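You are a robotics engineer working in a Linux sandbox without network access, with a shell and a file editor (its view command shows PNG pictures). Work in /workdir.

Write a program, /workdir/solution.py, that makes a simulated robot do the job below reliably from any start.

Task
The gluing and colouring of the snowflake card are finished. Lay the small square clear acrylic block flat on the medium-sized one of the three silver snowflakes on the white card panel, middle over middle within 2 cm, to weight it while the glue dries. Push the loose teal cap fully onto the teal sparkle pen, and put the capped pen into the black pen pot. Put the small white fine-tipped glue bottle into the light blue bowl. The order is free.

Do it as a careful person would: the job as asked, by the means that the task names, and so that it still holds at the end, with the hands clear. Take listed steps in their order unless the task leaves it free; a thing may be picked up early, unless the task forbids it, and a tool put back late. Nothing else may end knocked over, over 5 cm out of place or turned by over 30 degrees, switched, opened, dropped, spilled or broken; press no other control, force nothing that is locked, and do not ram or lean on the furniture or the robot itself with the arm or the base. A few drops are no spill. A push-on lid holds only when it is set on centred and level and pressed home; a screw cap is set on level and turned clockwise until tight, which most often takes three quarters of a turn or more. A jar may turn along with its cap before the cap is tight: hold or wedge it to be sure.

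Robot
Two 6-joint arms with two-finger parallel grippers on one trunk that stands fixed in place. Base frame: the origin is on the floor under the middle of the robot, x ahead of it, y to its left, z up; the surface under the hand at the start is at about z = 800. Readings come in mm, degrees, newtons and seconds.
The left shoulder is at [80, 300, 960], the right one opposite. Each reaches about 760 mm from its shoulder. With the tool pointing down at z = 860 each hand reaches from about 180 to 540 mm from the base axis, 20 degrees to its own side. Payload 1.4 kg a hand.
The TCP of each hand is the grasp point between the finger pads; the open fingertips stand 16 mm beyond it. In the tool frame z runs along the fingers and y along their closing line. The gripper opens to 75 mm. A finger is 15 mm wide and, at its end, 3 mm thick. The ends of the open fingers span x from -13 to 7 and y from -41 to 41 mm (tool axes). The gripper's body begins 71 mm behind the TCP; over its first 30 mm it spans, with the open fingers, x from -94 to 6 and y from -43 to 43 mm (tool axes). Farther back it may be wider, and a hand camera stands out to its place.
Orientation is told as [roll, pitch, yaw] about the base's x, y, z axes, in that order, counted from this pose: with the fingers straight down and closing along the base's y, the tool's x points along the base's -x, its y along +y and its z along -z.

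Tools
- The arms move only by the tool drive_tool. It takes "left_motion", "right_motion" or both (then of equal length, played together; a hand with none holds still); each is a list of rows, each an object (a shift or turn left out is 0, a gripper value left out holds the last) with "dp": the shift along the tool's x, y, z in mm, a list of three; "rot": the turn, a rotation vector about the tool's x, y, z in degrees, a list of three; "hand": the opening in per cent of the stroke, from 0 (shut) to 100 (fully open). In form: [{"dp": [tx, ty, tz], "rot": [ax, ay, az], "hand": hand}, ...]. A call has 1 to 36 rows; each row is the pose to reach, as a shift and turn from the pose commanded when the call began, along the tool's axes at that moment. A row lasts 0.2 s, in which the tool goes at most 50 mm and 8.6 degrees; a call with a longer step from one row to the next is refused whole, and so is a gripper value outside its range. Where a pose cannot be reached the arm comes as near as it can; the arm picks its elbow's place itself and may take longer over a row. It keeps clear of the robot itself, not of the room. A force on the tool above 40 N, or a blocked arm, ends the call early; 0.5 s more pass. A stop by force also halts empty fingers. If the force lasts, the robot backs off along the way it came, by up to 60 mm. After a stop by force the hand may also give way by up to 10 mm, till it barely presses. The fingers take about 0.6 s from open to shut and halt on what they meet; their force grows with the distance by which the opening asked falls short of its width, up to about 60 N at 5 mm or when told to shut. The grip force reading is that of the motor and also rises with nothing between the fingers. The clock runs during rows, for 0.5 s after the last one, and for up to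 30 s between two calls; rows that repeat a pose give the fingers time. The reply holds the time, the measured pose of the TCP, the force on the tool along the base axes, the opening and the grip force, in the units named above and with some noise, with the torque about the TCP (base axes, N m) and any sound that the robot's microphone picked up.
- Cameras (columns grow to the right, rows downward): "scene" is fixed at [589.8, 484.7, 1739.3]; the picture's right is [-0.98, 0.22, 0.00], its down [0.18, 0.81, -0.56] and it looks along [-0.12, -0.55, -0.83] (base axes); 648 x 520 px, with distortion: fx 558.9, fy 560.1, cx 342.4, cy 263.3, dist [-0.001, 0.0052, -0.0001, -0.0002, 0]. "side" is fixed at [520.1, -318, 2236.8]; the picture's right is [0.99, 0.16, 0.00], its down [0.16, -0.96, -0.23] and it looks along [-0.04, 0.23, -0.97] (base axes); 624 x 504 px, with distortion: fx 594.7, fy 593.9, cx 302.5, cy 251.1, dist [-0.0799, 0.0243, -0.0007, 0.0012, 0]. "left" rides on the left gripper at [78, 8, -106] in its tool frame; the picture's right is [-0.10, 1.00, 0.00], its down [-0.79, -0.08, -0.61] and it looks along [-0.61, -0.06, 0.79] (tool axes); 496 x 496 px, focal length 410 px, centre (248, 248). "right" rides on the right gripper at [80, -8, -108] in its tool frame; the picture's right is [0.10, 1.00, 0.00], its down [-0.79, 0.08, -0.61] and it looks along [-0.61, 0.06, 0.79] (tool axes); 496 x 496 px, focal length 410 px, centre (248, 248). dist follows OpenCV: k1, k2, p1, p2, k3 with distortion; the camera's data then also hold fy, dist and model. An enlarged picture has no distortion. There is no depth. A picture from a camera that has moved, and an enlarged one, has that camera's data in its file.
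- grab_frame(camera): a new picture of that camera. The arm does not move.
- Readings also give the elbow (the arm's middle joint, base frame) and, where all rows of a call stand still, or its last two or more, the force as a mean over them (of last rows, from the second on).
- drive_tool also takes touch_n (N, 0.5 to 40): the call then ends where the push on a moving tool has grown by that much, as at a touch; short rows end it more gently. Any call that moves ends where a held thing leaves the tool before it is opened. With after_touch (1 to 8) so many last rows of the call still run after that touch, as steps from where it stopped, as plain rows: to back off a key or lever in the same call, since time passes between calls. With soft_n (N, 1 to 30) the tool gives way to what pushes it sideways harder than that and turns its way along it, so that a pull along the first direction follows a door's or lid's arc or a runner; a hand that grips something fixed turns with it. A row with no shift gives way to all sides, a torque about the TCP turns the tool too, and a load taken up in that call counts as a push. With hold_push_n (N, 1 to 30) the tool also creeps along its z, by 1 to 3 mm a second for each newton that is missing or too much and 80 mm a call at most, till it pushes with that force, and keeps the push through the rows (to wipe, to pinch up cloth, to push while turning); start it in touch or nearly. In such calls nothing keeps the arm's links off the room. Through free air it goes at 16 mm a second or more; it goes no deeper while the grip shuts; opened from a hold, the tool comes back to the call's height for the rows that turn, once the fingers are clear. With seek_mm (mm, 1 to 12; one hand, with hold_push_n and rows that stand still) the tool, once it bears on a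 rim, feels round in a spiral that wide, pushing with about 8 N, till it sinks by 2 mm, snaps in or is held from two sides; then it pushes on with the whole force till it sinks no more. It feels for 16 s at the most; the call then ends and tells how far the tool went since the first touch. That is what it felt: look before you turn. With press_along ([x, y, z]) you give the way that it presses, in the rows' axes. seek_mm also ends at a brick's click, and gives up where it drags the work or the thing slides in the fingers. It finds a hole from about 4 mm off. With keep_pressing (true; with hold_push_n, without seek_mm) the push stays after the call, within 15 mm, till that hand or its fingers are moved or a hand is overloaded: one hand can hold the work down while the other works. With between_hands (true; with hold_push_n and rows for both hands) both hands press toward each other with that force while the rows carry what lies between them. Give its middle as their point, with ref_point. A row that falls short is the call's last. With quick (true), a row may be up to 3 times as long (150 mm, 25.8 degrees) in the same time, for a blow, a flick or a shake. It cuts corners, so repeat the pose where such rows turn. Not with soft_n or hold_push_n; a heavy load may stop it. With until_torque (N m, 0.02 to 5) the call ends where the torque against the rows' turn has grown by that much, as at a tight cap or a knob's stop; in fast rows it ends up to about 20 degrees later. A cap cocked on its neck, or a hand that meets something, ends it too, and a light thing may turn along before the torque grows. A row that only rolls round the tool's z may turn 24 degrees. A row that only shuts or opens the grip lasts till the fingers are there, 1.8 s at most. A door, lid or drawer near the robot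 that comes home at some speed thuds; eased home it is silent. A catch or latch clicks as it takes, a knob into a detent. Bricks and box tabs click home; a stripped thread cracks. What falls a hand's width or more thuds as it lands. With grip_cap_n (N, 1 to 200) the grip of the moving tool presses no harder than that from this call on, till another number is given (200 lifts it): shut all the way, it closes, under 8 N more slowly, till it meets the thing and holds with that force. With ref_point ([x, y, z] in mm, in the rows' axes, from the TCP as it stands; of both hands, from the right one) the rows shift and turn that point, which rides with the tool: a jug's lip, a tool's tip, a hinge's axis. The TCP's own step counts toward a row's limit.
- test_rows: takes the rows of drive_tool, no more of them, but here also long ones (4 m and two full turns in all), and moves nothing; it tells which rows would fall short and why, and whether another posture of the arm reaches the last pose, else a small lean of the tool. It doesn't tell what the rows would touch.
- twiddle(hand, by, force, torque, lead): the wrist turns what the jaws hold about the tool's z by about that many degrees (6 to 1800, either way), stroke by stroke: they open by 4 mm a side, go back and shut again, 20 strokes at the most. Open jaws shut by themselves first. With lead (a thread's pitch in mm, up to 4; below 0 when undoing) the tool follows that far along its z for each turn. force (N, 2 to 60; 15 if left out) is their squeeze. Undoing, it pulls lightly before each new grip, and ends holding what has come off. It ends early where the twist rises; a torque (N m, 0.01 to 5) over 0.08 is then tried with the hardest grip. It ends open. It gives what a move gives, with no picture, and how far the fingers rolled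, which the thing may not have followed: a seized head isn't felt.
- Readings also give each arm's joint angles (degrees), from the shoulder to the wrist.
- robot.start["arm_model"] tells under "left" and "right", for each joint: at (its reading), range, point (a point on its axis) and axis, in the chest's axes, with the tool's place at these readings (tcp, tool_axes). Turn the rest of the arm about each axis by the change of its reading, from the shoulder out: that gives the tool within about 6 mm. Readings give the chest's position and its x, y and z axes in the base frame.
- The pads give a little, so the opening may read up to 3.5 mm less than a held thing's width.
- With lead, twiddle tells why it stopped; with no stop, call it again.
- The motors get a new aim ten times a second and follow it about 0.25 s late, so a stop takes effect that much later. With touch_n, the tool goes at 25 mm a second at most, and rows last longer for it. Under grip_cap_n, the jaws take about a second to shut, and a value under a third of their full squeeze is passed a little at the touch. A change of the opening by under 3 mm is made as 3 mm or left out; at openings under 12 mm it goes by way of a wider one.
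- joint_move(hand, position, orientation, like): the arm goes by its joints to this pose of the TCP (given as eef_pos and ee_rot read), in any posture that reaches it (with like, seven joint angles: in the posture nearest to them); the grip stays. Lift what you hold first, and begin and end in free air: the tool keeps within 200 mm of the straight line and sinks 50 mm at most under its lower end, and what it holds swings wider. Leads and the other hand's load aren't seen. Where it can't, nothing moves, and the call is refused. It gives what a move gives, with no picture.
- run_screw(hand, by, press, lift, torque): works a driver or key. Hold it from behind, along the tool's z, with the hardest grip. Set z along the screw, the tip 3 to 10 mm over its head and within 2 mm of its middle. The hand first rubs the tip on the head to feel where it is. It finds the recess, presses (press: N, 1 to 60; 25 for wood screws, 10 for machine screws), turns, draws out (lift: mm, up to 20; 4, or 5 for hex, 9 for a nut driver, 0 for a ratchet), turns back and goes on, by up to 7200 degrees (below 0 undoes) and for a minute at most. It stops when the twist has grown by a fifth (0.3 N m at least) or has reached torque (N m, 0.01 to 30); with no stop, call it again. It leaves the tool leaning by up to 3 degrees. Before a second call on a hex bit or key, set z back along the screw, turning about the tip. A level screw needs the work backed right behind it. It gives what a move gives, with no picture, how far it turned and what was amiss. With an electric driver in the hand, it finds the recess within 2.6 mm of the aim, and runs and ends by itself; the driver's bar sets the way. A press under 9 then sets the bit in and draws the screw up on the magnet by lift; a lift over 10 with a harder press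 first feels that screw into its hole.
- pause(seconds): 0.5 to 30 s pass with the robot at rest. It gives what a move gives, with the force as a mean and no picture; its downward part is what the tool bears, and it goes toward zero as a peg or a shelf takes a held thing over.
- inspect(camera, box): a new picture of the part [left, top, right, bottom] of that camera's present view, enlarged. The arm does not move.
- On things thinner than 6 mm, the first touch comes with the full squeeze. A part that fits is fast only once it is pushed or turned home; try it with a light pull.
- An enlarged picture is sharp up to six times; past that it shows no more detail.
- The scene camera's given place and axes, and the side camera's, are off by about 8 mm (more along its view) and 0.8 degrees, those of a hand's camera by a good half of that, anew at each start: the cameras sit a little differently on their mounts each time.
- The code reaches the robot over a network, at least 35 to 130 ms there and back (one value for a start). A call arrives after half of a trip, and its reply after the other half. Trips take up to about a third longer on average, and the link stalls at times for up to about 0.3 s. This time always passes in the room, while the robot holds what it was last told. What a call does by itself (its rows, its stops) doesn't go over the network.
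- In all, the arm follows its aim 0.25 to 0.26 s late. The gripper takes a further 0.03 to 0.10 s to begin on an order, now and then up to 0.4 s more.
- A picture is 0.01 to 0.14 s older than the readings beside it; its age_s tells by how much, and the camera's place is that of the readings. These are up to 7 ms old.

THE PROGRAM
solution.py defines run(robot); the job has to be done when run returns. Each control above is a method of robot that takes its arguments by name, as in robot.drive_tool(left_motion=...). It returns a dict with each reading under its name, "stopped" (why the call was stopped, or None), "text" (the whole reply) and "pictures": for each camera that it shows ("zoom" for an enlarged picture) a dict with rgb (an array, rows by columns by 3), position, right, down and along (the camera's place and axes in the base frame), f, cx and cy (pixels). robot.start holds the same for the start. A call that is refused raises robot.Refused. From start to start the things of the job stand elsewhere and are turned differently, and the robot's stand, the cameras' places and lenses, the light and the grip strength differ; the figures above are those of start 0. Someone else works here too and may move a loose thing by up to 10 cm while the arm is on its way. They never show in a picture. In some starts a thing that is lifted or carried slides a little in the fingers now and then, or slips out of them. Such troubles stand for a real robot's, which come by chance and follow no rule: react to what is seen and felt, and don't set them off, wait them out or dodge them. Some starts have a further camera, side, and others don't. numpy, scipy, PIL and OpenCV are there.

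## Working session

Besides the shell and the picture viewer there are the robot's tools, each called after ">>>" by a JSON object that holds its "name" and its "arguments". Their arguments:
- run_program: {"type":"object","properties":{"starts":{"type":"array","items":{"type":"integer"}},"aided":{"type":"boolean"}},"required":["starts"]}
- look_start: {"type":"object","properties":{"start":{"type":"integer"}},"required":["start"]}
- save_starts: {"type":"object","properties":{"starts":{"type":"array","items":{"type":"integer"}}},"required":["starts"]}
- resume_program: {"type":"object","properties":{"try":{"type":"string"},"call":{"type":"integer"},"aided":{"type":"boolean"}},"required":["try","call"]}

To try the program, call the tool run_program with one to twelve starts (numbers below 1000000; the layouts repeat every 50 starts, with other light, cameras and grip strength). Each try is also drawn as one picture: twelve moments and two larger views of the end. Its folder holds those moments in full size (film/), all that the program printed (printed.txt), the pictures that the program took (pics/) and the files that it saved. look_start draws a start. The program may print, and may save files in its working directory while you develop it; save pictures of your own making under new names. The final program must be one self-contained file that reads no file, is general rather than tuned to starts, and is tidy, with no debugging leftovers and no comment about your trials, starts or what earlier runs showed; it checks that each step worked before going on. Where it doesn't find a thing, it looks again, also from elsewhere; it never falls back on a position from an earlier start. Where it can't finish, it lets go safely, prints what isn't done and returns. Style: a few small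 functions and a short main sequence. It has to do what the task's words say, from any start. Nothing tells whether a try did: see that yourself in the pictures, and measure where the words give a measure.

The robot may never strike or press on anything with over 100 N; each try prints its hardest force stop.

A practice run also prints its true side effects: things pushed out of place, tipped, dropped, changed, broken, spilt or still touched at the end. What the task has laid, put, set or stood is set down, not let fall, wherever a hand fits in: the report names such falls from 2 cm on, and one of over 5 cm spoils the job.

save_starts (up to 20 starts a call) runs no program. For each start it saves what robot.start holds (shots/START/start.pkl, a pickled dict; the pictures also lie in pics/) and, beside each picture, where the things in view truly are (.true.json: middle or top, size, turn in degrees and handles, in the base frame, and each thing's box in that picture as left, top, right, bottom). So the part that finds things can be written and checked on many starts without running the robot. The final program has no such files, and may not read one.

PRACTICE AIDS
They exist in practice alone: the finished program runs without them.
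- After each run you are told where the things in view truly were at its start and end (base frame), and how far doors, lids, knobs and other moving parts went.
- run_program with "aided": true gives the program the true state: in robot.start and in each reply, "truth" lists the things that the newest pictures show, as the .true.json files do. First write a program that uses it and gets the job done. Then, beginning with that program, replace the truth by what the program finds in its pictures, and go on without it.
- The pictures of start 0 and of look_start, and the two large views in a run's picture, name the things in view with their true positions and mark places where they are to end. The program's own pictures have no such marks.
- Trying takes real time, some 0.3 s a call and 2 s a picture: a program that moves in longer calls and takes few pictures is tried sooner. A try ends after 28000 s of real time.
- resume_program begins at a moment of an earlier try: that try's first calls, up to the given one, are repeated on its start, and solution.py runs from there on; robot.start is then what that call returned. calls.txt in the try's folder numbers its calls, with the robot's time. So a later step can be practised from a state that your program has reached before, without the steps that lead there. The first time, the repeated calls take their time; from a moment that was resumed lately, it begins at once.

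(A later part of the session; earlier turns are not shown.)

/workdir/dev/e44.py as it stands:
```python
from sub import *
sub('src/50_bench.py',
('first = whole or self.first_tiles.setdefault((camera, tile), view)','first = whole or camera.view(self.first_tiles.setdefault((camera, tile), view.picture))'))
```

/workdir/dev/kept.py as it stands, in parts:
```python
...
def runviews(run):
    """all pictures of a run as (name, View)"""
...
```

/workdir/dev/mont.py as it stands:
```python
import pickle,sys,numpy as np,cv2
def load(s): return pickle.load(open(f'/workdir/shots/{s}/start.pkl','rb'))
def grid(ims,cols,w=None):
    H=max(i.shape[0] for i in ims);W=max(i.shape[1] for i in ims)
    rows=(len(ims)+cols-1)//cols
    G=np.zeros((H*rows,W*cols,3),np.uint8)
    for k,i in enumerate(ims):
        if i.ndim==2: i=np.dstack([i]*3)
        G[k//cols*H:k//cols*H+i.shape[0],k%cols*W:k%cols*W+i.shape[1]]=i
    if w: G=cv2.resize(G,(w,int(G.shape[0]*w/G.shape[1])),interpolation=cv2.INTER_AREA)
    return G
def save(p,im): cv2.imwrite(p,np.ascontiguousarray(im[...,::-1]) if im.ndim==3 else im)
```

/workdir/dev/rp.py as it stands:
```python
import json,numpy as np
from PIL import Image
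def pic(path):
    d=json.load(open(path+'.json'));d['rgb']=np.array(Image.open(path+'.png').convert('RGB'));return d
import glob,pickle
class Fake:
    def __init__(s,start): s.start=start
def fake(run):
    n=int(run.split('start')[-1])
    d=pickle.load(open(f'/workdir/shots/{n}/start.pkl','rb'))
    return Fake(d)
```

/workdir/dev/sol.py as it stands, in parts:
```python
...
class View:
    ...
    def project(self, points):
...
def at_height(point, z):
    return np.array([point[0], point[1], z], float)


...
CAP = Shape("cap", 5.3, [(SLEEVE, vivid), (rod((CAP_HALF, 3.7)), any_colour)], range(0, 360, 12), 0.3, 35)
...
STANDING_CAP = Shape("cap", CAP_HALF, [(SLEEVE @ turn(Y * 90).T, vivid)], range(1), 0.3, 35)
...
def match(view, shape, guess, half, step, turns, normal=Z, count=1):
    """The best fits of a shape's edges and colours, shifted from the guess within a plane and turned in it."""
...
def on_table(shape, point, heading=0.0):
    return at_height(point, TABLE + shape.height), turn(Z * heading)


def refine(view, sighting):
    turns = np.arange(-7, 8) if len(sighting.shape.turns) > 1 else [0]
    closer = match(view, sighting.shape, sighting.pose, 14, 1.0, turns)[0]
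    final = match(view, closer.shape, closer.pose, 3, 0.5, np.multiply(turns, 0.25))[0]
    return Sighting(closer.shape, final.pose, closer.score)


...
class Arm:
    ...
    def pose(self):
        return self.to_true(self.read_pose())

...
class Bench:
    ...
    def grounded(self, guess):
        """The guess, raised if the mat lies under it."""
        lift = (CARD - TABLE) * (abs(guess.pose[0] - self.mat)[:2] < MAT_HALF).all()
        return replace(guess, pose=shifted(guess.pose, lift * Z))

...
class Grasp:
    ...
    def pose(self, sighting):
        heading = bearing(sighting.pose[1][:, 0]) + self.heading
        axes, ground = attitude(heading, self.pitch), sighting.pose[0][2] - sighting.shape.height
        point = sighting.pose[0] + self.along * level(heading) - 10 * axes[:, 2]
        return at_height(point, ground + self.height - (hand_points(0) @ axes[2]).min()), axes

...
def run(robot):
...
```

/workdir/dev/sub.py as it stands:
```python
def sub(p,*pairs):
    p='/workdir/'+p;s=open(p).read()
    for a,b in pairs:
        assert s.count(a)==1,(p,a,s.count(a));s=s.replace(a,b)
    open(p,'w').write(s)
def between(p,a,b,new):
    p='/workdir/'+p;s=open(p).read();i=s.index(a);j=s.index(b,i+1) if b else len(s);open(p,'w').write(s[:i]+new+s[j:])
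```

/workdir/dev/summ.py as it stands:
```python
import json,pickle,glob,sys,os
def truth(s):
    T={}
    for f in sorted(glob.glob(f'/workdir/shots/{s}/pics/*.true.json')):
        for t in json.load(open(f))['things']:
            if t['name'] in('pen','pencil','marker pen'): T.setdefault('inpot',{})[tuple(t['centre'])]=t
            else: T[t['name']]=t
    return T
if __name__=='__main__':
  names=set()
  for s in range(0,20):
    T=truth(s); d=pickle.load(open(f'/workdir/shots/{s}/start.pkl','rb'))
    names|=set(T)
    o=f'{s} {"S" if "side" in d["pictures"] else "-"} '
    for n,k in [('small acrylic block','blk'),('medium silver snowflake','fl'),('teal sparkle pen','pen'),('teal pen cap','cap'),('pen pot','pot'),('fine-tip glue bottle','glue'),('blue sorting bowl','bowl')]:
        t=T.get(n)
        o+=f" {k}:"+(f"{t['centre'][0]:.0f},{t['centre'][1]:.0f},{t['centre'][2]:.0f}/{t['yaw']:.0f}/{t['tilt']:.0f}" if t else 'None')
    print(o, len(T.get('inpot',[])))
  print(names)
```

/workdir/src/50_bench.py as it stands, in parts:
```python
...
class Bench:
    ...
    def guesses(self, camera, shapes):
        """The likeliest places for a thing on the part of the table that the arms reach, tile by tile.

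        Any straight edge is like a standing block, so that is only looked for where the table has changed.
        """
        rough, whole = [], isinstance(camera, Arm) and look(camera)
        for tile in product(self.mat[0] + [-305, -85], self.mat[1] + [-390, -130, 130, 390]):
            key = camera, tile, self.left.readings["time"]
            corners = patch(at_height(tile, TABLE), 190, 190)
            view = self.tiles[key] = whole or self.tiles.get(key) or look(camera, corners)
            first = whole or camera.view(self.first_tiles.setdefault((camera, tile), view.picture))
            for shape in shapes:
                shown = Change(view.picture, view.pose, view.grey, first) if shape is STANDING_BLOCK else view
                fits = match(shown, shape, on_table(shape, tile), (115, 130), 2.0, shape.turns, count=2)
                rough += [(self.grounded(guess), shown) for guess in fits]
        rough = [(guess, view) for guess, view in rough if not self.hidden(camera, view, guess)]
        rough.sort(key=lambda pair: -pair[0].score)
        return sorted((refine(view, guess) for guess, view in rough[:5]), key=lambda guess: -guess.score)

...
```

```bash
cd /workdir && ls runs/057_start129/ runs/057_start129/pics | head -70; grep -n "inspect" runs/057_start129/calls.txt | head -40 | cut -c1-160; cat dev/kept.py
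```

```text
runs/057_start129/:
calls.txt
film
film.png
keep.pkl
log.txt
pics
printed.txt
solution.py
state.pkl

runs/057_start129/pics:
000_left.json
000_left.png
000_right.json
000_right.png
000_scene.json
000_scene.png
000_side.json
000_side.png
006_scene.json
006_scene.png
007_zoom.json
007_zoom.png
008_zoom.json
008_zoom.png
009_zoom.json
009_zoom.png
010_zoom.json
010_zoom.png
011_zoom.json
011_zoom.png
012_zoom.json
012_zoom.png
013_zoom.json
013_zoom.png
014_zoom.json
014_zoom.png
015_zoom.json
015_zoom.png
016_zoom.json
016_zoom.png
017_zoom.json
017_zoom.png
021_left.json
021_left.png
026_left.json
026_left.png
031_left.json
031_left.png
036_left.json
036_left.png
041_left.json
041_left.png
045_left.json
045_left.png
053_right.json
053_right.png
057_right.json
057_right.png
061_right.json
061_right.png
066_right.json
066_right.png
071_right.json
071_right.png
076_right.json
076_right.png
080_right.json
080_right.png
6:6 11.3 s inspect
7:7 11.6 s inspect
8:8 11.9 s inspect
9:9 12.0 s inspect
10:10 12.1 s inspect
11:11 12.2 s inspect
12:12 12.3 s inspect
13:13 12.4 s inspect
14:14 12.6 s inspect
15:15 12.7 s inspect
16:16 13.1 s inspect
68:68 151.0 s inspect
69:69 151.2 s inspect
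70:70 151.5 s inspect
71:71 151.6 s inspect
72:72 151.8 s inspect
73:73 151.9 s inspect
74:74 152.0 s inspect
75:75 152.1 s inspect
76:76 152.2 s inspect
77:77 152.3 s inspect
78:78 152.4 s inspect
79:79 152.8 s inspect
80:80 156.9 s inspect
81:81 159.6 s inspect
82:82 160.0 s inspect
83:83 162.1 s inspect
84:84 163.3 s inspect
86:86 163.6 s inspect
87:87 164.0 s inspect
88:88 164.4 s inspect
89:89 164.6 s inspect
115:115 199.8 s inspect
116:116 199.9 s inspect
117:117 200.3 s inspect
118:118 200.5 s inspect
119:119 200.8 s inspect
155:155 262.9 s inspect
180:180 312.3 s inspect
181:181 312.4 s inspect
import sys,glob,pickle;sys.path.insert(0,'/workdir/dev')
from sol import *
from mont import grid,save
np.set_printoptions(precision=1,suppress=True,linewidth=200)
def kept(pattern,*tags):
    for d in sorted(glob.glob(f'/workdir/runs/{pattern}/keep.pkl')):
        f=open(d,'rb')
        while True:
            try: tag,views,T,*more=pickle.load(f)
            except EOFError: break
            if tag in tags:
                vs=[View({**p,'rgb':cv2.imdecode(p['rgb'],1)},pose,g) for p,pose,g in views]
                yield (d.split('/')[-2],tag,vs,T,*more)
def draw(v,shape,pose,col=(255,0,0)):
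    im=v.picture['rgb'].copy()
    for pts,_ in shape.parts:
        px=v.project(placed(pose,pts));cv2.polylines(im,[cv2.convexHull(np.int32(px*8))],True,col,1,cv2.LINE_AA,3)
    return im
import json
from rp import pic,fake
from summ import truth
def runviews(run):
    """all pictures of a run as (name, View)"""
    st=pickle.load(open(f'/workdir/runs/{run}/state.pkl','rb'));b=Bench(fake(run))
    for a,e,g in zip(b.arms,st['errors'],st['grey']): a.errors,a.grey=e,g
    for c,(e,g) in zip(b.cameras,st['cams']): c.error,c.grey=e,g
    b.flake=st['flake'];b.mat=b.flake+MAT_MIDDLE;out=[]
    for f in sorted(glob.glob(f'/workdir/runs/{run}/pics/*.png'),key=lambda f:int(f.split('/')[-1].split('_')[0])):
        n=f.split('/')[-1][:-4];out.append(n)
    def get(n):
        p=pic(f'/workdir/runs/{run}/pics/{n}');k=n.split('_')[1]
        if k=='zoom':
            c=[c for c in b.cameras if np.linalg.norm(np.subtract(p['position'],b.left.robot.start['pictures'][c.name]['position']))<1]
            cam=c[0] if c else b.left if p['position'][1]>0 else b.right
        else: cam={c.name:c for c in b.cameras+b.arms}[k]
        return cam.view(p)
    return b,out,get
```

```bash
cd /workdir && cat > /tmp/t1.py <<'EOF'
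import sys;sys.path.insert(0,'/workdir/dev')
from kept import *
b,names,get=runviews('057_start129')
st=pickle.load(open('/workdir/runs/057_start129/state.pkl','rb'))
zs=[n for n in names if 'zoom' in n]
print(zs[:34])
tiles=list(product(b.mat[0] + [-305, -85], b.mat[1] + [-390, -130, 130, 390]))
print(tiles)
i0=[i for i,n in enumerate(zs) if int(n[:3])>80][0]
for k,(n,tile) in enumerate(zip(zs[i0+3:i0+11],tiles)):
    v=get(n)
    print(n,tile,v.project(at_height(tile,800)),v.picture['rgb'].shape)
    for shape in (STANDING_CAP,CAP):
        for g in match(v,shape,on_table(shape,tile),(115,130),2.0,shape.turns,count=2):
            if g.score>0.1: print('    ',shape is STANDING_CAP,g.pose[0],round(g.score,2),round(refine(v,b.grounded(g)).score,2))
print(st['seen'])
EOF
timeout 250 python3 /tmp/t1.py
```

```text
Traceback (most recent call last):
  File "/tmp/t1.py", line 3, in <module>
    b,names,get=runviews('057_start129')
                ~~~~~~~~^^^^^^^^^^^^^^^^
  File "/workdir/dev/kept.py", line 24, in runviews
    st=pickle.load(open(f'/workdir/runs/{run}/state.pkl','rb'));b=Bench(fake(run))
                                                                        ~~~~^^^^^
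  File "/workdir/dev/rp.py", line 10, in fake
    d=pickle.load(open(f'/workdir/shots/{n}/start.pkl','rb'))
                  ~~~~^^^^^^^^^^^^^^^^^^^^^^^^^^^^^^^^^^^^^^
FileNotFoundError: [Errno 2] No such file or directory: '/workdir/shots/129/start.pkl'
```

```bash
cd /workdir && cat dev/rp.py; cat runs/057_start129/pics/000_scene.json
```

```text
import json,numpy as np
from PIL import Image
def pic(path):
    d=json.load(open(path+'.json'));d['rgb']=np.array(Image.open(path+'.png').convert('RGB'));return d
import glob,pickle
class Fake:
    def __init__(s,start): s.start=start
def fake(run):
    n=int(run.split('start')[-1])
    d=pickle.load(open(f'/workdir/shots/{n}/start.pkl','rb'))
    return Fake(d)
{"position": [512.1, 735.7, 1484.0], "right": [-0.9996, 0.0267, 0.0], "down": [0.0159, 0.594, -0.8043], "along": [-0.0215, -0.804, -0.5942], "f": 623.6, "cx": 342.4, "cy": 263.3, "fy": 624.9, "dist": [-0.001, 0.0052, -0.0001, -0.0002, 0], "model": "radial", "age_s": 0.031}
```

```bash
cd /workdir && cat > dev/rp.py <<'EOF'
import json,os,numpy as np
from PIL import Image
def pic(path):
    d=json.load(open(path+'.json'));d['rgb']=np.array(Image.open(path+'.png').convert('RGB'));return d
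import glob,pickle
class Fake:
    def __init__(s,start): s.start=start
def fake(run):
    n=int(run.split('start')[-1]);f=f'/workdir/shots/{n}/start.pkl'
    if os.path.exists(f): return Fake(pickle.load(open(f,'rb')))
    d=pickle.load(open(f'/workdir/shots/{n%50}/start.pkl','rb'))
    d['pictures']={g.split('_')[-1][:-4]:pic(g[:-4]) for g in glob.glob(f'/workdir/runs/{run}/pics/000_*.png')}
    return Fake(d)
EOF
timeout 250 python3 /tmp/t1.py
```

```text
['007_zoom', '008_zoom', '009_zoom', '010_zoom', '011_zoom', '012_zoom', '013_zoom', '014_zoom', '015_zoom', '016_zoom', '017_zoom', '084_zoom', '085_zoom', '086_zoom', '087_zoom', '088_zoom', '089_zoom', '090_zoom', '091_zoom', '092_zoom', '093_zoom', '094_zoom', '095_zoom', '096_zoom', '098_zoom', '099_zoom', '100_zoom', '101_zoom', '103_zoom', '104_zoom', '105_zoom', '106_zoom', '135_zoom', '136_zoom']
[(np.float64(469.7245521201494), np.float64(-401.4964738086462)), (np.float64(469.7245521201494), np.float64(-141.49647380864621)), (np.float64(469.7245521201494), np.float64(118.50352619135377)), (np.float64(469.7245521201494), np.float64(378.5035261913538)), (np.float64(689.7245521201494), np.float64(-401.4964738086462)), (np.float64(689.7245521201494), np.float64(-141.49647380864621)), (np.float64(689.7245521201494), np.float64(118.50352619135377)), (np.float64(689.7245521201494), np.float64(378.5035261913538))]
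087_zoom (np.float64(469.7245521201494), np.float64(-401.4964738086462)) [315.1 241.4] (520, 648, 3)
088_zoom (np.float64(469.7245521201494), np.float64(-141.49647380864621)) [312.6 235.6] (520, 648, 3)
089_zoom (np.float64(469.7245521201494), np.float64(118.50352619135377)) [310.1 256.1] (520, 648, 3)
     True [495.7  78.5 820. ] 0.54 0.62
     True [495.7 108.5 820. ] 0.42 0.64
     False [495.7  64.5 805.3] 0.5 0.61
     False [561.7 116.5 805.3] 0.49 0.56
090_zoom (np.float64(469.7245521201494), np.float64(378.5035261913538)) [306.4 590.2] (520, 648, 3)
091_zoom (np.float64(689.7245521201494), np.float64(-401.4964738086462)) [357.4 242.2] (520, 648, 3)
     True [ 785.7 -489.5  820. ] 0.12 0.06
     True [ 785.7 -525.5  820. ] 0.11 0.05
     False [ 791.7 -485.5  805.3] 0.11 0.09
     False [ 791.7 -531.5  805.3] 0.12 0.08
092_zoom (np.float64(689.7245521201494), np.float64(-141.49647380864621)) [364.  235.7] (520, 648, 3)
093_zoom (np.float64(689.7245521201494), np.float64(118.50352619135377)) [373.6 261.3] (520, 648, 3)
094_zoom (np.float64(689.7245521201494), np.float64(378.5035261913538)) [330.3 609.4] (520, 648, 3)
{'pen pot': (False, (array([446.5, 285.5, 898. ]), array([[1., 0., 0.],
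       [0., 1., 0.],
       [0., 0., 1.]]))), 'bowl': (False, (array([ 444.7, -254.5,  841. ]), array([[1., 0., 0.],
       [0., 1., 0.],
       [0., 0., 1.]]))), 'pen': (False, (array([495.7,  98. , 805.5]), array([[-0., -1.,  0.],
       [ 1., -0.,  0.],
       [ 0.,  0.,  1.]]))), 'glue bottle': (False, (array([ 572.7, -121. ,  812. ]), array([[ 1., -0.,  0.],
       [ 0.,  1.,  0.],
       [ 0.,  0.,  1.]]))), 'block': (False, (array([521.8, -43. , 805. ]), array([[ 0.1, -1. ,  0. ],
       [ 1. ,  0.1,  0. ],
       [ 0. ,  0. ,  1. ]]))), 'cap': (False, (array([561.7, 116.5, 805.3]), array([[ 0.1,  1. ,  0. ],
       [-1. ,  0.1,  0. ],
       [ 0. ,  0. ,  1. ]])))}
```

```bash
cd /workdir && python3 - <<'EOF'
import sys; sys.path.insert(0,'/workdir/dev')
from sub import *
sub('src/50_bench.py',("2.0, shape.turns, count=2)","2.0, shape.turns, count=5)"))
EOF
dev/build.sh m_g.py
```

```text
UNDEFINED tweak in run
```

>>> {"name": "run_program", "arguments": {"starts": [129,107,108,109,110,111,113,114,115,117,118,119], "aided": true}}

```text
start 129: the program ran to its end; ended at 440 s after 291 calls; force stops 0; side effects: none; picture: runs/058_start129/film.png
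truly, at the start (base frame, mm): small acrylic block middle [521.0, -43.0, 805.0], turned -5.0 degrees; medium silver snowflake middle [727.0, 3.0, 804.0], turned -88.0 degrees; teal sparkle pen middle [495.0, 99.0, 806.0], turned -90.0 degrees; pen pot middle [446.0, 286.0, 849.0], turned 162.0 degrees; fine-tip glue bottle middle [575.0, -120.0, 812.0], turned -90.0 degrees; blue sorting bowl middle [443.0, -253.0, 821.0], turned -157.0 degrees; pen middle [420.0, 296.0, 875.0], turned -16.0 degrees; pencil middle [422.0, 265.0, 889.0], turned 43.0 degrees; pen middle [439.0, 314.0, 875.0], turned -78.0 degrees; pen middle [451.0, 258.0, 875.0], turned 98.0 degrees; marker pen middle [461.0, 279.0, 871.0], turned -92.0 degrees; pencil middle [470.0, 308.0, 889.0], turned -136.0 degrees; silver sparkle pen middle [664.0, -368.0, 806.0], turned 95.0 degrees; glue nozzle middle [615.0, -120.0, 812.0], turned -90.0 degrees; silver pen cap middle [669.0, -424.0, 806.0], turned 95.0 degrees; teal pen cap middle [560.0, 130.0, 820.0], turned -90.0 degrees
truly, at the end (base frame, mm): small acrylic block middle [726.0, 2.0, 809.0], turned 65.0 degrees; medium silver snowflake middle [727.0, 2.0, 804.0], turned -88.0 degrees; teal sparkle pen middle [444.0, 289.0, 873.0], turned -90.0 degrees; pen pot middle [446.0, 286.0, 849.0], turned 162.0 degrees; fine-tip glue bottle middle [446.0, -252.0, 828.0], turned -50.0 degrees; blue sorting bowl middle [443.0, -253.0, 821.0], turned -157.0 degrees; teal pen cap middle [444.0, 289.0, 929.0], turned -106.0 degrees; pencil middle [422.0, 265.0, 889.0], turned 43.0 degrees; pen middle [420.0, 296.0, 875.0], turned -16.0 degrees; pen middle [439.0, 314.0, 875.0], turned -78.0 degrees; pencil middle [470.0, 308.0, 889.0], turned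 -136.0 degrees; pen middle [451.0, 258.0, 875.0], turned 98.0 degrees; marker pen middle [461.0, 279.0, 871.0], turned -92.0 degrees; glue nozzle middle [475.0, -227.0, 840.0], turned -50.0 degrees

start 107: the program ran to its end; ended at 408 s after 305 calls; force stops 0; side effects: none; picture: runs/058_start107/film.png
truly, at the start (base frame, mm): small acrylic block middle [555.0, 7.0, 805.0], turned -149.0 degrees; medium silver snowflake middle [727.0, 53.0, 804.0], turned -88.0 degrees; teal sparkle pen middle [495.0, 149.0, 806.0], turned -90.0 degrees; pen pot middle [447.0, 400.0, 849.0], turned 48.0 degrees; fine-tip glue bottle middle [575.0, -70.0, 812.0], turned -90.0 degrees; blue sorting bowl middle [410.0, -198.0, 821.0], turned 97.0 degrees; pen middle [420.0, 406.0, 875.0], turned -16.0 degrees; marker pen middle [434.0, 389.0, 871.0], turned 155.0 degrees; pencil middle [458.0, 370.0, 889.0], turned 110.0 degrees; pencil middle [437.0, 430.0, 889.0], turned -71.0 degrees; pen middle [475.0, 395.0, 875.0], turned 168.0 degrees; pen middle [466.0, 420.0, 875.0], turned -130.0 degrees; silver sparkle pen middle [664.0, -318.0, 806.0], turned 95.0 degrees; teal pen cap middle [560.0, 180.0, 820.0], turned -90.0 degrees; silver pen cap middle [669.0, -374.0, 806.0], turned 95.0 degrees; gold sparkle pen middle [701.0, -322.0, 806.0], turned 98.0 degrees
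truly, at the end (base frame, mm): small acrylic block middle [720.0, 55.0, 809.0], turned -111.0 degrees; medium silver snowflake middle [727.0, 53.0, 804.0], turned -88.0 degrees; teal sparkle pen middle [450.0, 404.0, 873.0], turned 14.0 degrees; pen pot middle [447.0, 400.0, 849.0], turned 48.0 degrees; fine-tip glue bottle middle [413.0, -197.0, 828.0], turned -31.0 degrees; blue sorting bowl middle [410.0, -198.0, 821.0], turned 97.0 degrees; teal pen cap middle [450.0, 404.0, 929.0], turned -22.0 degrees; pen middle [420.0, 406.0, 875.0], turned -16.0 degrees; pencil middle [458.0, 370.0, 889.0], turned 110.0 degrees; pencil middle [437.0, 430.0, 889.0], turned -71.0 degrees; marker pen middle [434.0, 389.0, 871.0], turned 155.0 degrees; pen middle [466.0, 420.0, 875.0], turned -130.0 degrees; pen middle [475.0, 395.0, 875.0], turned 168.0 degrees; glue nozzle middle [431.0, -164.0, 840.0], turned -31.0 degrees

start 108: the program ran to its end; ended at 423 s after 283 calls; force stops 0; side effects: none; picture: runs/058_start108/film.png
truly, at the start (base frame, mm): small acrylic block middle [530.0, -54.0, 805.0], turned -123.0 degrees; medium silver snowflake middle [677.0, -47.0, 804.0], turned -88.0 degrees; teal sparkle pen middle [445.0, 49.0, 806.0], turned -90.0 degrees; pen pot middle [365.0, 198.0, 849.0], turned 73.0 degrees; fine-tip glue bottle middle [525.0, -170.0, 812.0], turned -90.0 degrees; blue sorting bowl middle [456.0, -297.0, 821.0], turned 37.0 degrees; pen middle [374.0, 225.0, 875.0], turned -105.0 degrees; pencil middle [343.0, 221.0, 889.0], turned -46.0 degrees; pen middle [393.0, 206.0, 875.0], turned -167.0 degrees; pen middle [337.0, 192.0, 875.0], turned 9.0 degrees; marker pen middle [358.0, 183.0, 871.0],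 turned 180.0 degrees; pencil middle [387.0, 175.0, 889.0], turned 135.0 degrees; glue nozzle middle [565.0, -170.0, 812.0], turned -90.0 degrees; large acrylic block middle [605.0, 225.0, 806.0], turned -82.0 degrees; white background card middle [620.0, 350.0, 800.0], turned -94.0 degrees; silver sparkle pen middle [614.0, -418.0, 806.0], turned 95.0 degrees
truly, at the end (base frame, mm): small acrylic block middle [674.0, -47.0, 809.0], turned -67.0 degrees; medium silver snowflake middle [677.0, -48.0, 804.0], turned -88.0 degrees; teal sparkle pen middle [376.0, 205.0, 873.0], turned -40.0 degrees; pen pot middle [365.0, 198.0, 849.0], turned 73.0 degrees; fine-tip glue bottle middle [458.0, -297.0, 828.0], turned -90.0 degrees; blue sorting bowl middle [456.0, -297.0, 821.0], turned 37.0 degrees; teal pen cap middle [376.0, 205.0, 929.0], turned -144.0 degrees; pencil middle [343.0, 221.0, 889.0], turned -46.0 degrees; pen middle [374.0, 225.0, 875.0], turned -105.0 degrees; pen middle [337.0, 192.0, 875.0], turned 9.0 degrees; pen middle [393.0, 206.0, 875.0], turned -167.0 degrees; pencil middle [387.0, 175.0, 889.0], turned 135.0 degrees; marker pen middle [358.0, 183.0, 871.0], turned 180.0 degrees; glue nozzle middle [496.0, -297.0, 840.0], turned -90.0 degrees; silver sparkle pen middle [614.0, -418.0, 806.0], turned 95.0 degrees; large acrylic block middle [605.0, 225.0, 806.0], turned -82.0 degrees

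start 109: the program ran to its end; ended at 400 s after 288 calls; force stops 0; side effects: none; picture: runs/058_start109/film.png
truly, at the start (base frame, mm): small acrylic block middle [426.0, -55.0, 805.0], turned 38.0 degrees; medium silver snowflake middle [577.0, -47.0, 804.0], turned -88.0 degrees; teal sparkle pen middle [345.0, 49.0, 806.0], turned -90.0 degrees; pen pot middle [328.0, 264.0, 849.0], turned 49.0 degrees; fine-tip glue bottle middle [425.0, -170.0, 812.0], turned -90.0 degrees; blue sorting bowl middle [406.0, -373.0, 821.0], turned -137.0 degrees; pen middle [347.0, 285.0, 875.0], turned -129.0 degrees; pen middle [356.0, 260.0, 875.0], turned 169.0 degrees; pencil middle [317.0, 294.0, 889.0], turned -70.0 degrees; pencil middle [339.0, 234.0, 889.0], turned 111.0 degrees; marker pen middle [316.0, 253.0, 871.0], turned 156.0 degrees; pen middle [300.0, 270.0, 875.0], turned -15.0 degrees; large acrylic block middle [505.0, 225.0, 806.0], turned -82.0 degrees; white background card middle [520.0, 350.0, 800.0], turned -94.0 degrees; glue nozzle middle [465.0, -170.0, 812.0], turned -90.0 degrees; red stopper pin middle [548.0, -295.0, 802.0], turned -165.0 degrees
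truly, at the end (base frame, mm): small acrylic block middle [580.0, -45.0, 809.0], turned 26.0 degrees; medium silver snowflake middle [577.0, -48.0, 804.0], turned -88.0 degrees; teal sparkle pen middle [336.0, 266.0, 873.0], turned 10.0 degrees; pen pot middle [328.0, 264.0, 849.0], turned 49.0 degrees; fine-tip glue bottle middle [405.0, -374.0, 827.0], turned -59.0 degrees; blue sorting bowl middle [406.0, -373.0, 821.0], turned -137.0 degrees; teal pen cap middle [336.0, 266.0, 929.0], turned -37.0 degrees; pencil middle [317.0, 294.0, 889.0], turned -70.0 degrees; pen middle [300.0, 270.0, 875.0], turned -15.0 degrees; pen middle [347.0, 285.0, 875.0], turned -129.0 degrees; pencil middle [339.0, 234.0, 889.0], turned 111.0 degrees; pen middle [356.0, 260.0, 875.0], turned 169.0 degrees; marker pen middle [316.0, 253.0, 871.0], turned 156.0 degrees; glue nozzle middle [437.0, -354.0, 839.0], turned -59.0 degrees; silver sparkle pen middle [514.0, -418.0, 806.0], turned 95.0 degrees; white background card middle [520.0, 350.0, 800.0], turned -94.0 degrees

start 110: the program ran to its end; ended at 497 s after 355 calls; force stops 0; side effects: none; picture: runs/058_start110/film.png
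truly, at the start (base frame, mm): small acrylic block middle [565.0, -58.0, 805.0], turned 146.0 degrees; medium silver snowflake middle [727.0, 3.0, 804.0], turned -88.0 degrees; teal sparkle pen middle [495.0, 99.0, 806.0], turned -90.0 degrees; pen pot middle [525.0, 237.0, 849.0], turned 120.0 degrees; fine-tip glue bottle middle [575.0, -120.0, 812.0], turned -90.0 degrees; blue sorting bowl middle [470.0, -232.0, 821.0], turned 153.0 degrees; pencil middle [493.0, 237.0, 889.0], turned 1.0 degrees; pen middle [512.0, 262.0, 875.0], turned -58.0 degrees; pen middle [510.0, 213.0, 875.0], turned 56.0 degrees; pen middle [538.0, 262.0, 875.0], turned -120.0 degrees; marker pen middle [531.0, 222.0, 871.0], turned -134.0 degrees; pencil middle [557.0, 237.0, 889.0], turned -178.0 degrees; silver sparkle pen middle [664.0, -368.0, 806.0], turned 95.0 degrees; glue nozzle middle [615.0, -120.0, 812.0], turned -90.0 degrees; silver pen cap middle [669.0, -424.0, 806.0], turned 95.0 degrees; teal pen cap middle [560.0, 130.0, 820.0], turned -90.0 degrees
truly, at the end (base frame, mm): small acrylic block middle [724.0, 4.0, 809.0], turned 157.0 degrees; medium silver snowflake middle [727.0, 2.0, 804.0], turned -88.0 degrees; teal sparkle pen middle [528.0, 240.0, 873.0], turned -9.0 degrees; pen pot middle [525.0, 237.0, 849.0], turned 120.0 degrees; fine-tip glue bottle middle [469.0, -232.0, 827.0], turned -90.0 degrees; blue sorting bowl middle [470.0, -232.0, 821.0], turned 153.0 degrees; pencil middle [493.0, 237.0, 889.0], turned 1.0 degrees; teal pen cap middle [528.0, 240.0, 929.0], turned -139.0 degrees; pen middle [512.0, 262.0, 875.0], turned -58.0 degrees; pen middle [510.0, 213.0, 875.0], turned 56.0 degrees; pen middle [538.0, 262.0, 875.0], turned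 -120.0 degrees; marker pen middle [531.0, 222.0, 871.0], turned -134.0 degrees; pencil middle [557.0, 237.0, 889.0], turned -178.0 degrees; glue nozzle middle [507.0, -233.0, 838.0], turned -90.0 degrees

start 111: the program ran to its end; ended at 691 s after 510 calls; force stops 0; side effects: none; picture: runs/058_start111/film.png
truly, at the start (base frame, mm): small acrylic block middle [492.0, 82.0, 805.0], turned -117.0 degrees; medium silver snowflake middle [727.0, 103.0, 804.0], turned -88.0 degrees; teal sparkle pen middle [495.0, 199.0, 806.0], turned -90.0 degrees; pen pot middle [424.0, 323.0, 849.0], turned -99.0 degrees; fine-tip glue bottle middle [575.0, -20.0, 812.0], turned -90.0 degrees; blue sorting bowl middle [455.0, -242.0, 821.0], turned 102.0 degrees; pencil middle [449.0, 303.0, 889.0], turned 142.0 degrees; pen middle [451.0, 332.0, 875.0], turned -163.0 degrees; pen middle [419.0, 295.0, 875.0], turned 83.0 degrees; marker pen middle [429.0, 339.0, 871.0], turned 7.0 degrees; pen middle [398.0, 312.0, 875.0], turned 21.0 degrees; pencil middle [399.0, 343.0, 889.0], turned -37.0 degrees; teal pen cap middle [560.0, 230.0, 820.0], turned -90.0 degrees; large acrylic block middle [655.0, 375.0, 806.0], turned -82.0 degrees; white background card middle [670.0, 500.0, 800.0], turned -94.0 degrees; silver sparkle pen middle [664.0, -268.0, 806.0], turned 95.0 degrees
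truly, at the end (base frame, mm): small acrylic block middle [709.0, 106.0, 809.0], turned -107.0 degrees; medium silver snowflake middle [727.0, 102.0, 804.0], turned -88.0 degrees; teal sparkle pen middle [425.0, 315.0, 873.0], turned 93.0 degrees; pen pot middle [424.0, 323.0, 849.0], turned -99.0 degrees; fine-tip glue bottle middle [454.0, -242.0, 827.0], turned -40.0 degrees; blue sorting bowl middle [455.0, -242.0, 821.0], turned 101.0 degrees; teal pen cap middle [425.0, 315.0, 929.0], turned -125.0 degrees; pencil middle [399.0, 343.0, 889.0], turned -37.0 degrees; pen middle [398.0, 312.0, 875.0], turned 21.0 degrees; pen middle [419.0, 295.0, 875.0], turned 83.0 degrees; pencil middle [449.0, 303.0, 889.0], turned 142.0 degrees; marker pen middle [429.0, 339.0, 871.0], turned 7.0 degrees; pen middle [451.0, 332.0, 875.0], turned -163.0 degrees; glue nozzle middle [479.0, -213.0, 839.0], turned -40.0 degrees

start 113: the program ran to its end; ended at 410 s after 286 calls; force stops 0; side effects: none; picture: runs/058_start113/film.png
truly, at the start (base frame, mm): small acrylic block middle [413.0, 16.0, 805.0], turned 103.0 degrees; medium silver snowflake middle [677.0, 53.0, 804.0], turned -88.0 degrees; teal sparkle pen middle [445.0, 149.0, 806.0], turned -90.0 degrees; pen pot middle [465.0, 303.0, 849.0], turned -109.0 degrees; fine-tip glue bottle middle [525.0, -70.0, 812.0], turned -90.0 degrees; blue sorting bowl middle [375.0, -249.0, 821.0], turned -54.0 degrees; pen middle [437.0, 296.0, 875.0], turned 11.0 degrees; pencil middle [444.0, 327.0, 889.0], turned -47.0 degrees; pen middle [455.0, 277.0, 875.0], turned 73.0 degrees; marker pen middle [472.0, 318.0, 871.0], turned -3.0 degrees; pencil middle [486.0, 279.0, 889.0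], turned 132.0 degrees; pen middle [493.0, 308.0, 875.0], turned -173.0 degrees; silver sparkle pen middle [614.0, -318.0, 806.0], turned 95.0 degrees; teal pen cap middle [510.0, 180.0, 820.0], turned -90.0 degrees; silver pen cap middle [619.0, -374.0, 806.0], turned 95.0 degrees; gold sparkle pen middle [651.0, -322.0, 806.0], turned 98.0 degrees
truly, at the end (base frame, mm): small acrylic block middle [673.0, 54.0, 809.0], turned 67.0 degrees; medium silver snowflake middle [677.0, 53.0, 804.0], turned -88.0 degrees; teal sparkle pen middle [463.0, 297.0, 873.0], turned 30.0 degrees; pen pot middle [465.0, 303.0, 849.0], turned -109.0 degrees; fine-tip glue bottle middle [377.0, -248.0, 828.0], turned -20.0 degrees; blue sorting bowl middle [375.0, -249.0, 821.0], turned -54.0 degrees; teal pen cap middle [463.0, 297.0, 929.0], turned -99.0 degrees; pencil middle [444.0, 327.0, 889.0], turned -47.0 degrees; pen middle [437.0, 296.0, 875.0], turned 11.0 degrees; pen middle [455.0, 277.0, 875.0], turned 73.0 degrees; pencil middle [486.0, 279.0, 889.0], turned 132.0 degrees; marker pen middle [472.0, 318.0, 871.0], turned -2.0 degrees; glue nozzle middle [389.0, -212.0, 840.0], turned -20.0 degrees; pen middle [493.0, 308.0, 875.0], turned -173.0 degrees; large acrylic block middle [605.0, 325.0, 806.0], turned -82.0 degrees; silver sparkle pen middle [614.0, -318.0, 806.0], turned 95.0 degrees

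start 114: the program ran to its end; ended at 411 s after 293 calls; force stops 0; side effects: none; picture: runs/058_start114/film.png
truly, at the start (base frame, mm): small acrylic block middle [517.0, 0.0, 805.0], turned -52.0 degrees; medium silver snowflake middle [677.0, -47.0, 804.0], turned -88.0 degrees; teal sparkle pen middle [445.0, 49.0, 806.0], turned -90.0 degrees; pen pot middle [403.0, 256.0, 849.0], turned -120.0 degrees; fine-tip glue bottle middle [525.0, -170.0, 812.0], turned -90.0 degrees; blue sorting bowl middle [484.0, -342.0, 821.0], turned 94.0 degrees; pen middle [431.0, 255.0, 875.0], turned 176.0 degrees; marker pen middle [413.0, 269.0, 871.0], turned -14.0 degrees; pencil middle [419.0, 228.0, 889.0], turned 121.0 degrees; pencil middle [387.0, 283.0, 889.0], turned -58.0 degrees; pen middle [388.0, 232.0, 875.0], turned 62.0 degrees; pen middle [374.0, 255.0, 875.0], turned 0.0 degrees; large acrylic block middle [605.0, 225.0, 806.0], turned -82.0 degrees; white background card middle [620.0, 350.0, 800.0], turned -94.0 degrees; glue nozzle middle [565.0, -170.0, 812.0], turned -90.0 degrees; teal pen cap middle [510.0, 80.0, 820.0], turned -90.0 degrees
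truly, at the end (base frame, mm): small acrylic block middle [681.0, -46.0, 809.0], turned -68.0 degrees; medium silver snowflake middle [677.0, -47.0, 804.0], turned -88.0 degrees; teal sparkle pen middle [406.0, 249.0, 873.0], turned 3.0 degrees; pen pot middle [403.0, 256.0, 849.0], turned -120.0 degrees; fine-tip glue bottle middle [483.0, -343.0, 827.0], turned -91.0 degrees; blue sorting bowl middle [484.0, -342.0, 821.0], turned 94.0 degrees; teal pen cap middle [406.0, 249.0, 929.0], turned -59.0 degrees; pencil middle [387.0, 283.0, 889.0], turned -58.0 degrees; pen middle [374.0, 255.0, 875.0], turned 0.0 degrees; pen middle [388.0, 232.0, 875.0], turned 62.0 degrees; pencil middle [419.0, 228.0, 889.0], turned 121.0 degrees; marker pen middle [413.0, 269.0, 871.0], turned -13.0 degrees; pen middle [431.0, 255.0, 875.0], turned 176.0 degrees; glue nozzle middle [521.0, -344.0, 839.0], turned -91.0 degrees; silver sparkle pen middle [614.0, -418.0, 806.0], turned 95.0 degrees; large acrylic block middle [605.0, 225.0, 806.0], turned -82.0 degrees

start 115: the program ran to its end; ended at 480 s after 356 calls; force stops 0; side effects: none; picture: runs/058_start115/film.png
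truly, at the start (base frame, mm): small acrylic block middle [532.0, -19.0, 805.0], turned 152.0 degrees; medium silver snowflake middle [727.0, 3.0, 804.0], turned -88.0 degrees; teal sparkle pen middle [495.0, 99.0, 806.0], turned -90.0 degrees; pen pot middle [491.0, 377.0, 849.0], turned 125.0 degrees; fine-tip glue bottle middle [575.0, -120.0, 812.0], turned -90.0 degrees; blue sorting bowl middle [440.0, -333.0, 821.0], turned 72.0 degrees; pencil middle [459.0, 374.0, 889.0], turned 6.0 degrees; pen middle [479.0, 352.0, 875.0], turned 61.0 degrees; pen middle [475.0, 400.0, 875.0], turned -53.0 degrees; marker pen middle [499.0, 362.0, 871.0], turned -128.0 degrees; pen middle [502.0, 404.0, 875.0], turned -115.0 degrees; pencil middle [523.0, 381.0, 889.0], turned -173.0 degrees; silver sparkle pen middle [664.0, -368.0, 806.0], turned 95.0 degrees; glue nozzle middle [615.0, -120.0, 812.0], turned -90.0 degrees; silver pen cap middle [669.0, -424.0, 806.0], turned 95.0 degrees; teal pen cap middle [560.0, 130.0, 820.0], turned -90.0 degrees
truly, at the end (base frame, mm): small acrylic block middle [723.0, 5.0, 809.0], turned 156.0 degrees; medium silver snowflake middle [727.0, 3.0, 804.0], turned -88.0 degrees; teal sparkle pen middle [490.0, 376.0, 873.0], turned 0.0 degrees; pen pot middle [491.0, 377.0, 849.0], turned 125.0 degrees; fine-tip glue bottle middle [445.0, -331.0, 828.0], turned -61.0 degrees; blue sorting bowl middle [440.0, -333.0, 821.0], turned 71.0 degrees; teal pen cap middle [490.0, 376.0, 929.0], turned -34.0 degrees; pencil middle [459.0, 374.0, 889.0], turned 6.0 degrees; pen middle [479.0, 352.0, 875.0], turned 61.0 degrees; pen middle [475.0, 400.0, 875.0], turned -53.0 degrees; marker pen middle [499.0, 362.0, 871.0], turned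 -128.0 degrees; pen middle [502.0, 404.0, 875.0], turned -115.0 degrees; pencil middle [523.0, 381.0, 889.0], turned -172.0 degrees; glue nozzle middle [478.0, -313.0, 841.0], turned -61.0 degrees

start 117: the program ran to its end; ended at 420 s after 306 calls; force stops 0; side effects: none; picture: runs/058_start117/film.png
truly, at the start (base frame, mm): small acrylic block middle [503.0, 108.0, 805.0], turned -76.0 degrees; medium silver snowflake middle [677.0, 53.0, 804.0], turned -88.0 degrees; teal sparkle pen middle [445.0, 149.0, 806.0], turned -90.0 degrees; pen pot middle [459.0, 315.0, 849.0], turned -40.0 degrees; fine-tip glue bottle middle [525.0, -70.0, 812.0], turned -90.0 degrees; blue sorting bowl middle [367.0, -214.0, 821.0], turned 139.0 degrees; pencil middle [429.0, 304.0, 889.0], turned 22.0 degrees; marker pen middle [448.0, 327.0, 871.0], turned 67.0 degrees; pen middle [455.0, 287.0, 875.0], turned 80.0 degrees; pen middle [465.0, 343.0, 875.0], turned -104.0 degrees; pen middle [480.0, 296.0, 875.0], turned 142.0 degrees; pencil middle [489.0, 326.0, 889.0], turned -159.0 degrees; silver sparkle pen middle [614.0, -318.0, 806.0], turned 95.0 degrees; teal pen cap middle [510.0, 180.0, 820.0], turned -90.0 degrees; silver pen cap middle [619.0, -374.0, 806.0], turned 95.0 degrees; gold sparkle pen middle [651.0, -322.0, 806.0], turned 98.0 degrees
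truly, at the end (base frame, mm): small acrylic block middle [679.0, 53.0, 809.0], turned -112.0 degrees; medium silver snowflake middle [677.0, 53.0, 804.0], turned -88.0 degrees; teal sparkle pen middle [465.0, 308.0, 873.0], turned -37.0 degrees; pen pot middle [459.0, 315.0, 849.0], turned -40.0 degrees; fine-tip glue bottle middle [369.0, -220.0, 831.0], turned -21.0 degrees; blue sorting bowl middle [367.0, -214.0, 821.0], turned 139.0 degrees; teal pen cap middle [465.0, 308.0, 929.0], turned 172.0 degrees; pencil middle [429.0, 304.0, 889.0], turned 22.0 degrees; marker pen middle [448.0, 327.0, 871.0], turned 67.0 degrees; pen middle [455.0, 287.0, 875.0], turned 80.0 degrees; pen middle [465.0, 343.0, 875.0], turned -104.0 degrees; pencil middle [489.0, 326.0, 889.0], turned -159.0 degrees; pen middle [480.0, 296.0, 875.0], turned 142.0 degrees; glue nozzle middle [383.0, -184.0, 838.0], turned -21.0 degrees; large acrylic block middle [605.0, 325.0, 806.0], turned -82.0 degrees; silver sparkle pen middle [614.0, -318.0, 806.0], turned 95.0 degrees

start 118: the program ran to its end; ended at 392 s after 285 calls; force stops 0; side effects: none; picture: runs/058_start118/film.png
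truly, at the start (base frame, mm): small acrylic block middle [452.0, 110.0, 805.0], turned -46.0 degrees; medium silver snowflake middle [627.0, 53.0, 804.0], turned -88.0 degrees; teal sparkle pen middle [395.0, 149.0, 806.0], turned -90.0 degrees; pen pot middle [394.0, 325.0, 849.0], turned 103.0 degrees; fine-tip glue bottle middle [475.0, -70.0, 812.0], turned -90.0 degrees; blue sorting bowl middle [417.0, -237.0, 821.0], turned 9.0 degrees; pencil middle [425.0, 316.0, 889.0], turned 165.0 degrees; large acrylic block middle [555.0, 325.0, 806.0], turned -82.0 degrees; pen middle [414.0, 346.0, 875.0], turned -137.0 degrees; marker pen middle [396.0, 308.0, 871.0], turned -150.0 degrees; pen middle [388.0, 353.0, 875.0], turned -75.0 degrees; pen middle [373.0, 306.0, 875.0], turned 39.0 degrees; teal pen cap middle [460.0, 180.0, 820.0], turned -90.0 degrees; pencil middle [363.0, 334.0, 889.0], turned -16.0 degrees; cream note card middle [655.0, 325.0, 800.0], turned -87.0 degrees; silver sparkle pen middle [564.0, -318.0, 806.0], turned 95.0 degrees
truly, at the end (base frame, mm): small acrylic block middle [629.0, 51.0, 809.0], turned -113.0 degrees; medium silver snowflake middle [626.0, 53.0, 804.0], turned -88.0 degrees; teal sparkle pen middle [398.0, 331.0, 873.0], turned -4.0 degrees; pen pot middle [394.0, 325.0, 849.0], turned 103.0 degrees; fine-tip glue bottle middle [416.0, -238.0, 827.0], turned -41.0 degrees; blue sorting bowl middle [417.0, -237.0, 821.0], turned 9.0 degrees; teal pen cap middle [398.0, 331.0, 929.0], turned -153.0 degrees; pencil middle [363.0, 334.0, 889.0], turned -16.0 degrees; pen middle [373.0, 306.0, 875.0], turned 39.0 degrees; pen middle [388.0, 353.0, 875.0], turned -75.0 degrees; pencil middle [425.0, 316.0, 889.0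], turned 165.0 degrees; marker pen middle [396.0, 308.0, 871.0], turned -150.0 degrees; pen middle [414.0, 346.0, 875.0], turned -137.0 degrees; glue nozzle middle [440.0, -209.0, 839.0], turned -41.0 degrees; large acrylic block middle [555.0, 325.0, 806.0], turned -82.0 degrees; silver sparkle pen middle [564.0, -318.0, 806.0], turned 95.0 degrees

start 119: the program ran to its end; ended at 430 s after 294 calls; force stops 0; side effects: none; picture: runs/058_start119/film.png
truly, at the start (base frame, mm): small acrylic block middle [452.0, -12.0, 805.0], turned 69.0 degrees; medium silver snowflake middle [627.0, 3.0, 804.0], turned -88.0 degrees; teal sparkle pen middle [395.0, 99.0, 806.0], turned -90.0 degrees; pen pot middle [380.0, 329.0, 849.0], turned -158.0 degrees; fine-tip glue bottle middle [475.0, -120.0, 812.0], turned -90.0 degrees; blue sorting bowl middle [433.0, -360.0, 821.0], turned -144.0 degrees; large acrylic block middle [555.0, 275.0, 806.0], turned -82.0 degrees; pen middle [402.0, 311.0, 875.0], turned 138.0 degrees; marker pen middle [396.0, 333.0, 871.0], turned -51.0 degrees; pencil middle [376.0, 297.0, 889.0], turned 83.0 degrees; pencil middle [384.0, 361.0, 889.0], turned -96.0 degrees; white background card middle [570.0, 400.0, 800.0], turned -94.0 degrees; pen middle [354.0, 319.0, 875.0], turned 24.0 degrees; pen middle [357.0, 346.0, 875.0], turned -38.0 degrees; cream note card middle [655.0, 275.0, 800.0], turned -87.0 degrees; teal pen cap middle [460.0, 130.0, 820.0], turned -90.0 degrees
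truly, at the end (base frame, mm): small acrylic block middle [627.0, 1.0, 809.0], turned 152.0 degrees; medium silver snowflake middle [627.0, 3.0, 804.0], turned -88.0 degrees; teal sparkle pen middle [379.0, 325.0, 873.0], turned -1.0 degrees; pen pot middle [380.0, 329.0, 849.0], turned -158.0 degrees; fine-tip glue bottle middle [436.0, -359.0, 828.0], turned -60.0 degrees; blue sorting bowl middle [433.0, -360.0, 821.0], turned -144.0 degrees; teal pen cap middle [379.0, 325.0, 929.0], turned -35.0 degrees; pencil middle [376.0, 297.0, 889.0], turned 83.0 degrees; pencil middle [384.0, 361.0, 889.0], turned -96.0 degrees; pen middle [354.0, 319.0, 875.0], turned 24.0 degrees; pen middle [357.0, 346.0, 875.0], turned -38.0 degrees; pen middle [402.0, 311.0, 875.0], turned 138.0 degrees; marker pen middle [396.0, 333.0, 871.0], turned -51.0 degrees; glue nozzle middle [468.0, -340.0, 840.0], turned -60.0 degrees; silver sparkle pen middle [564.0, -368.0, 806.0], turned 95.0 degrees; large acrylic block middle [555.0, 275.0, 806.0], turned -82.0 degrees
truly, parts that move: die press crank turns from 0 (shut) to 1440 (open) degrees: 0 at the start, 0 to 0 on the way, 0 at the end
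```

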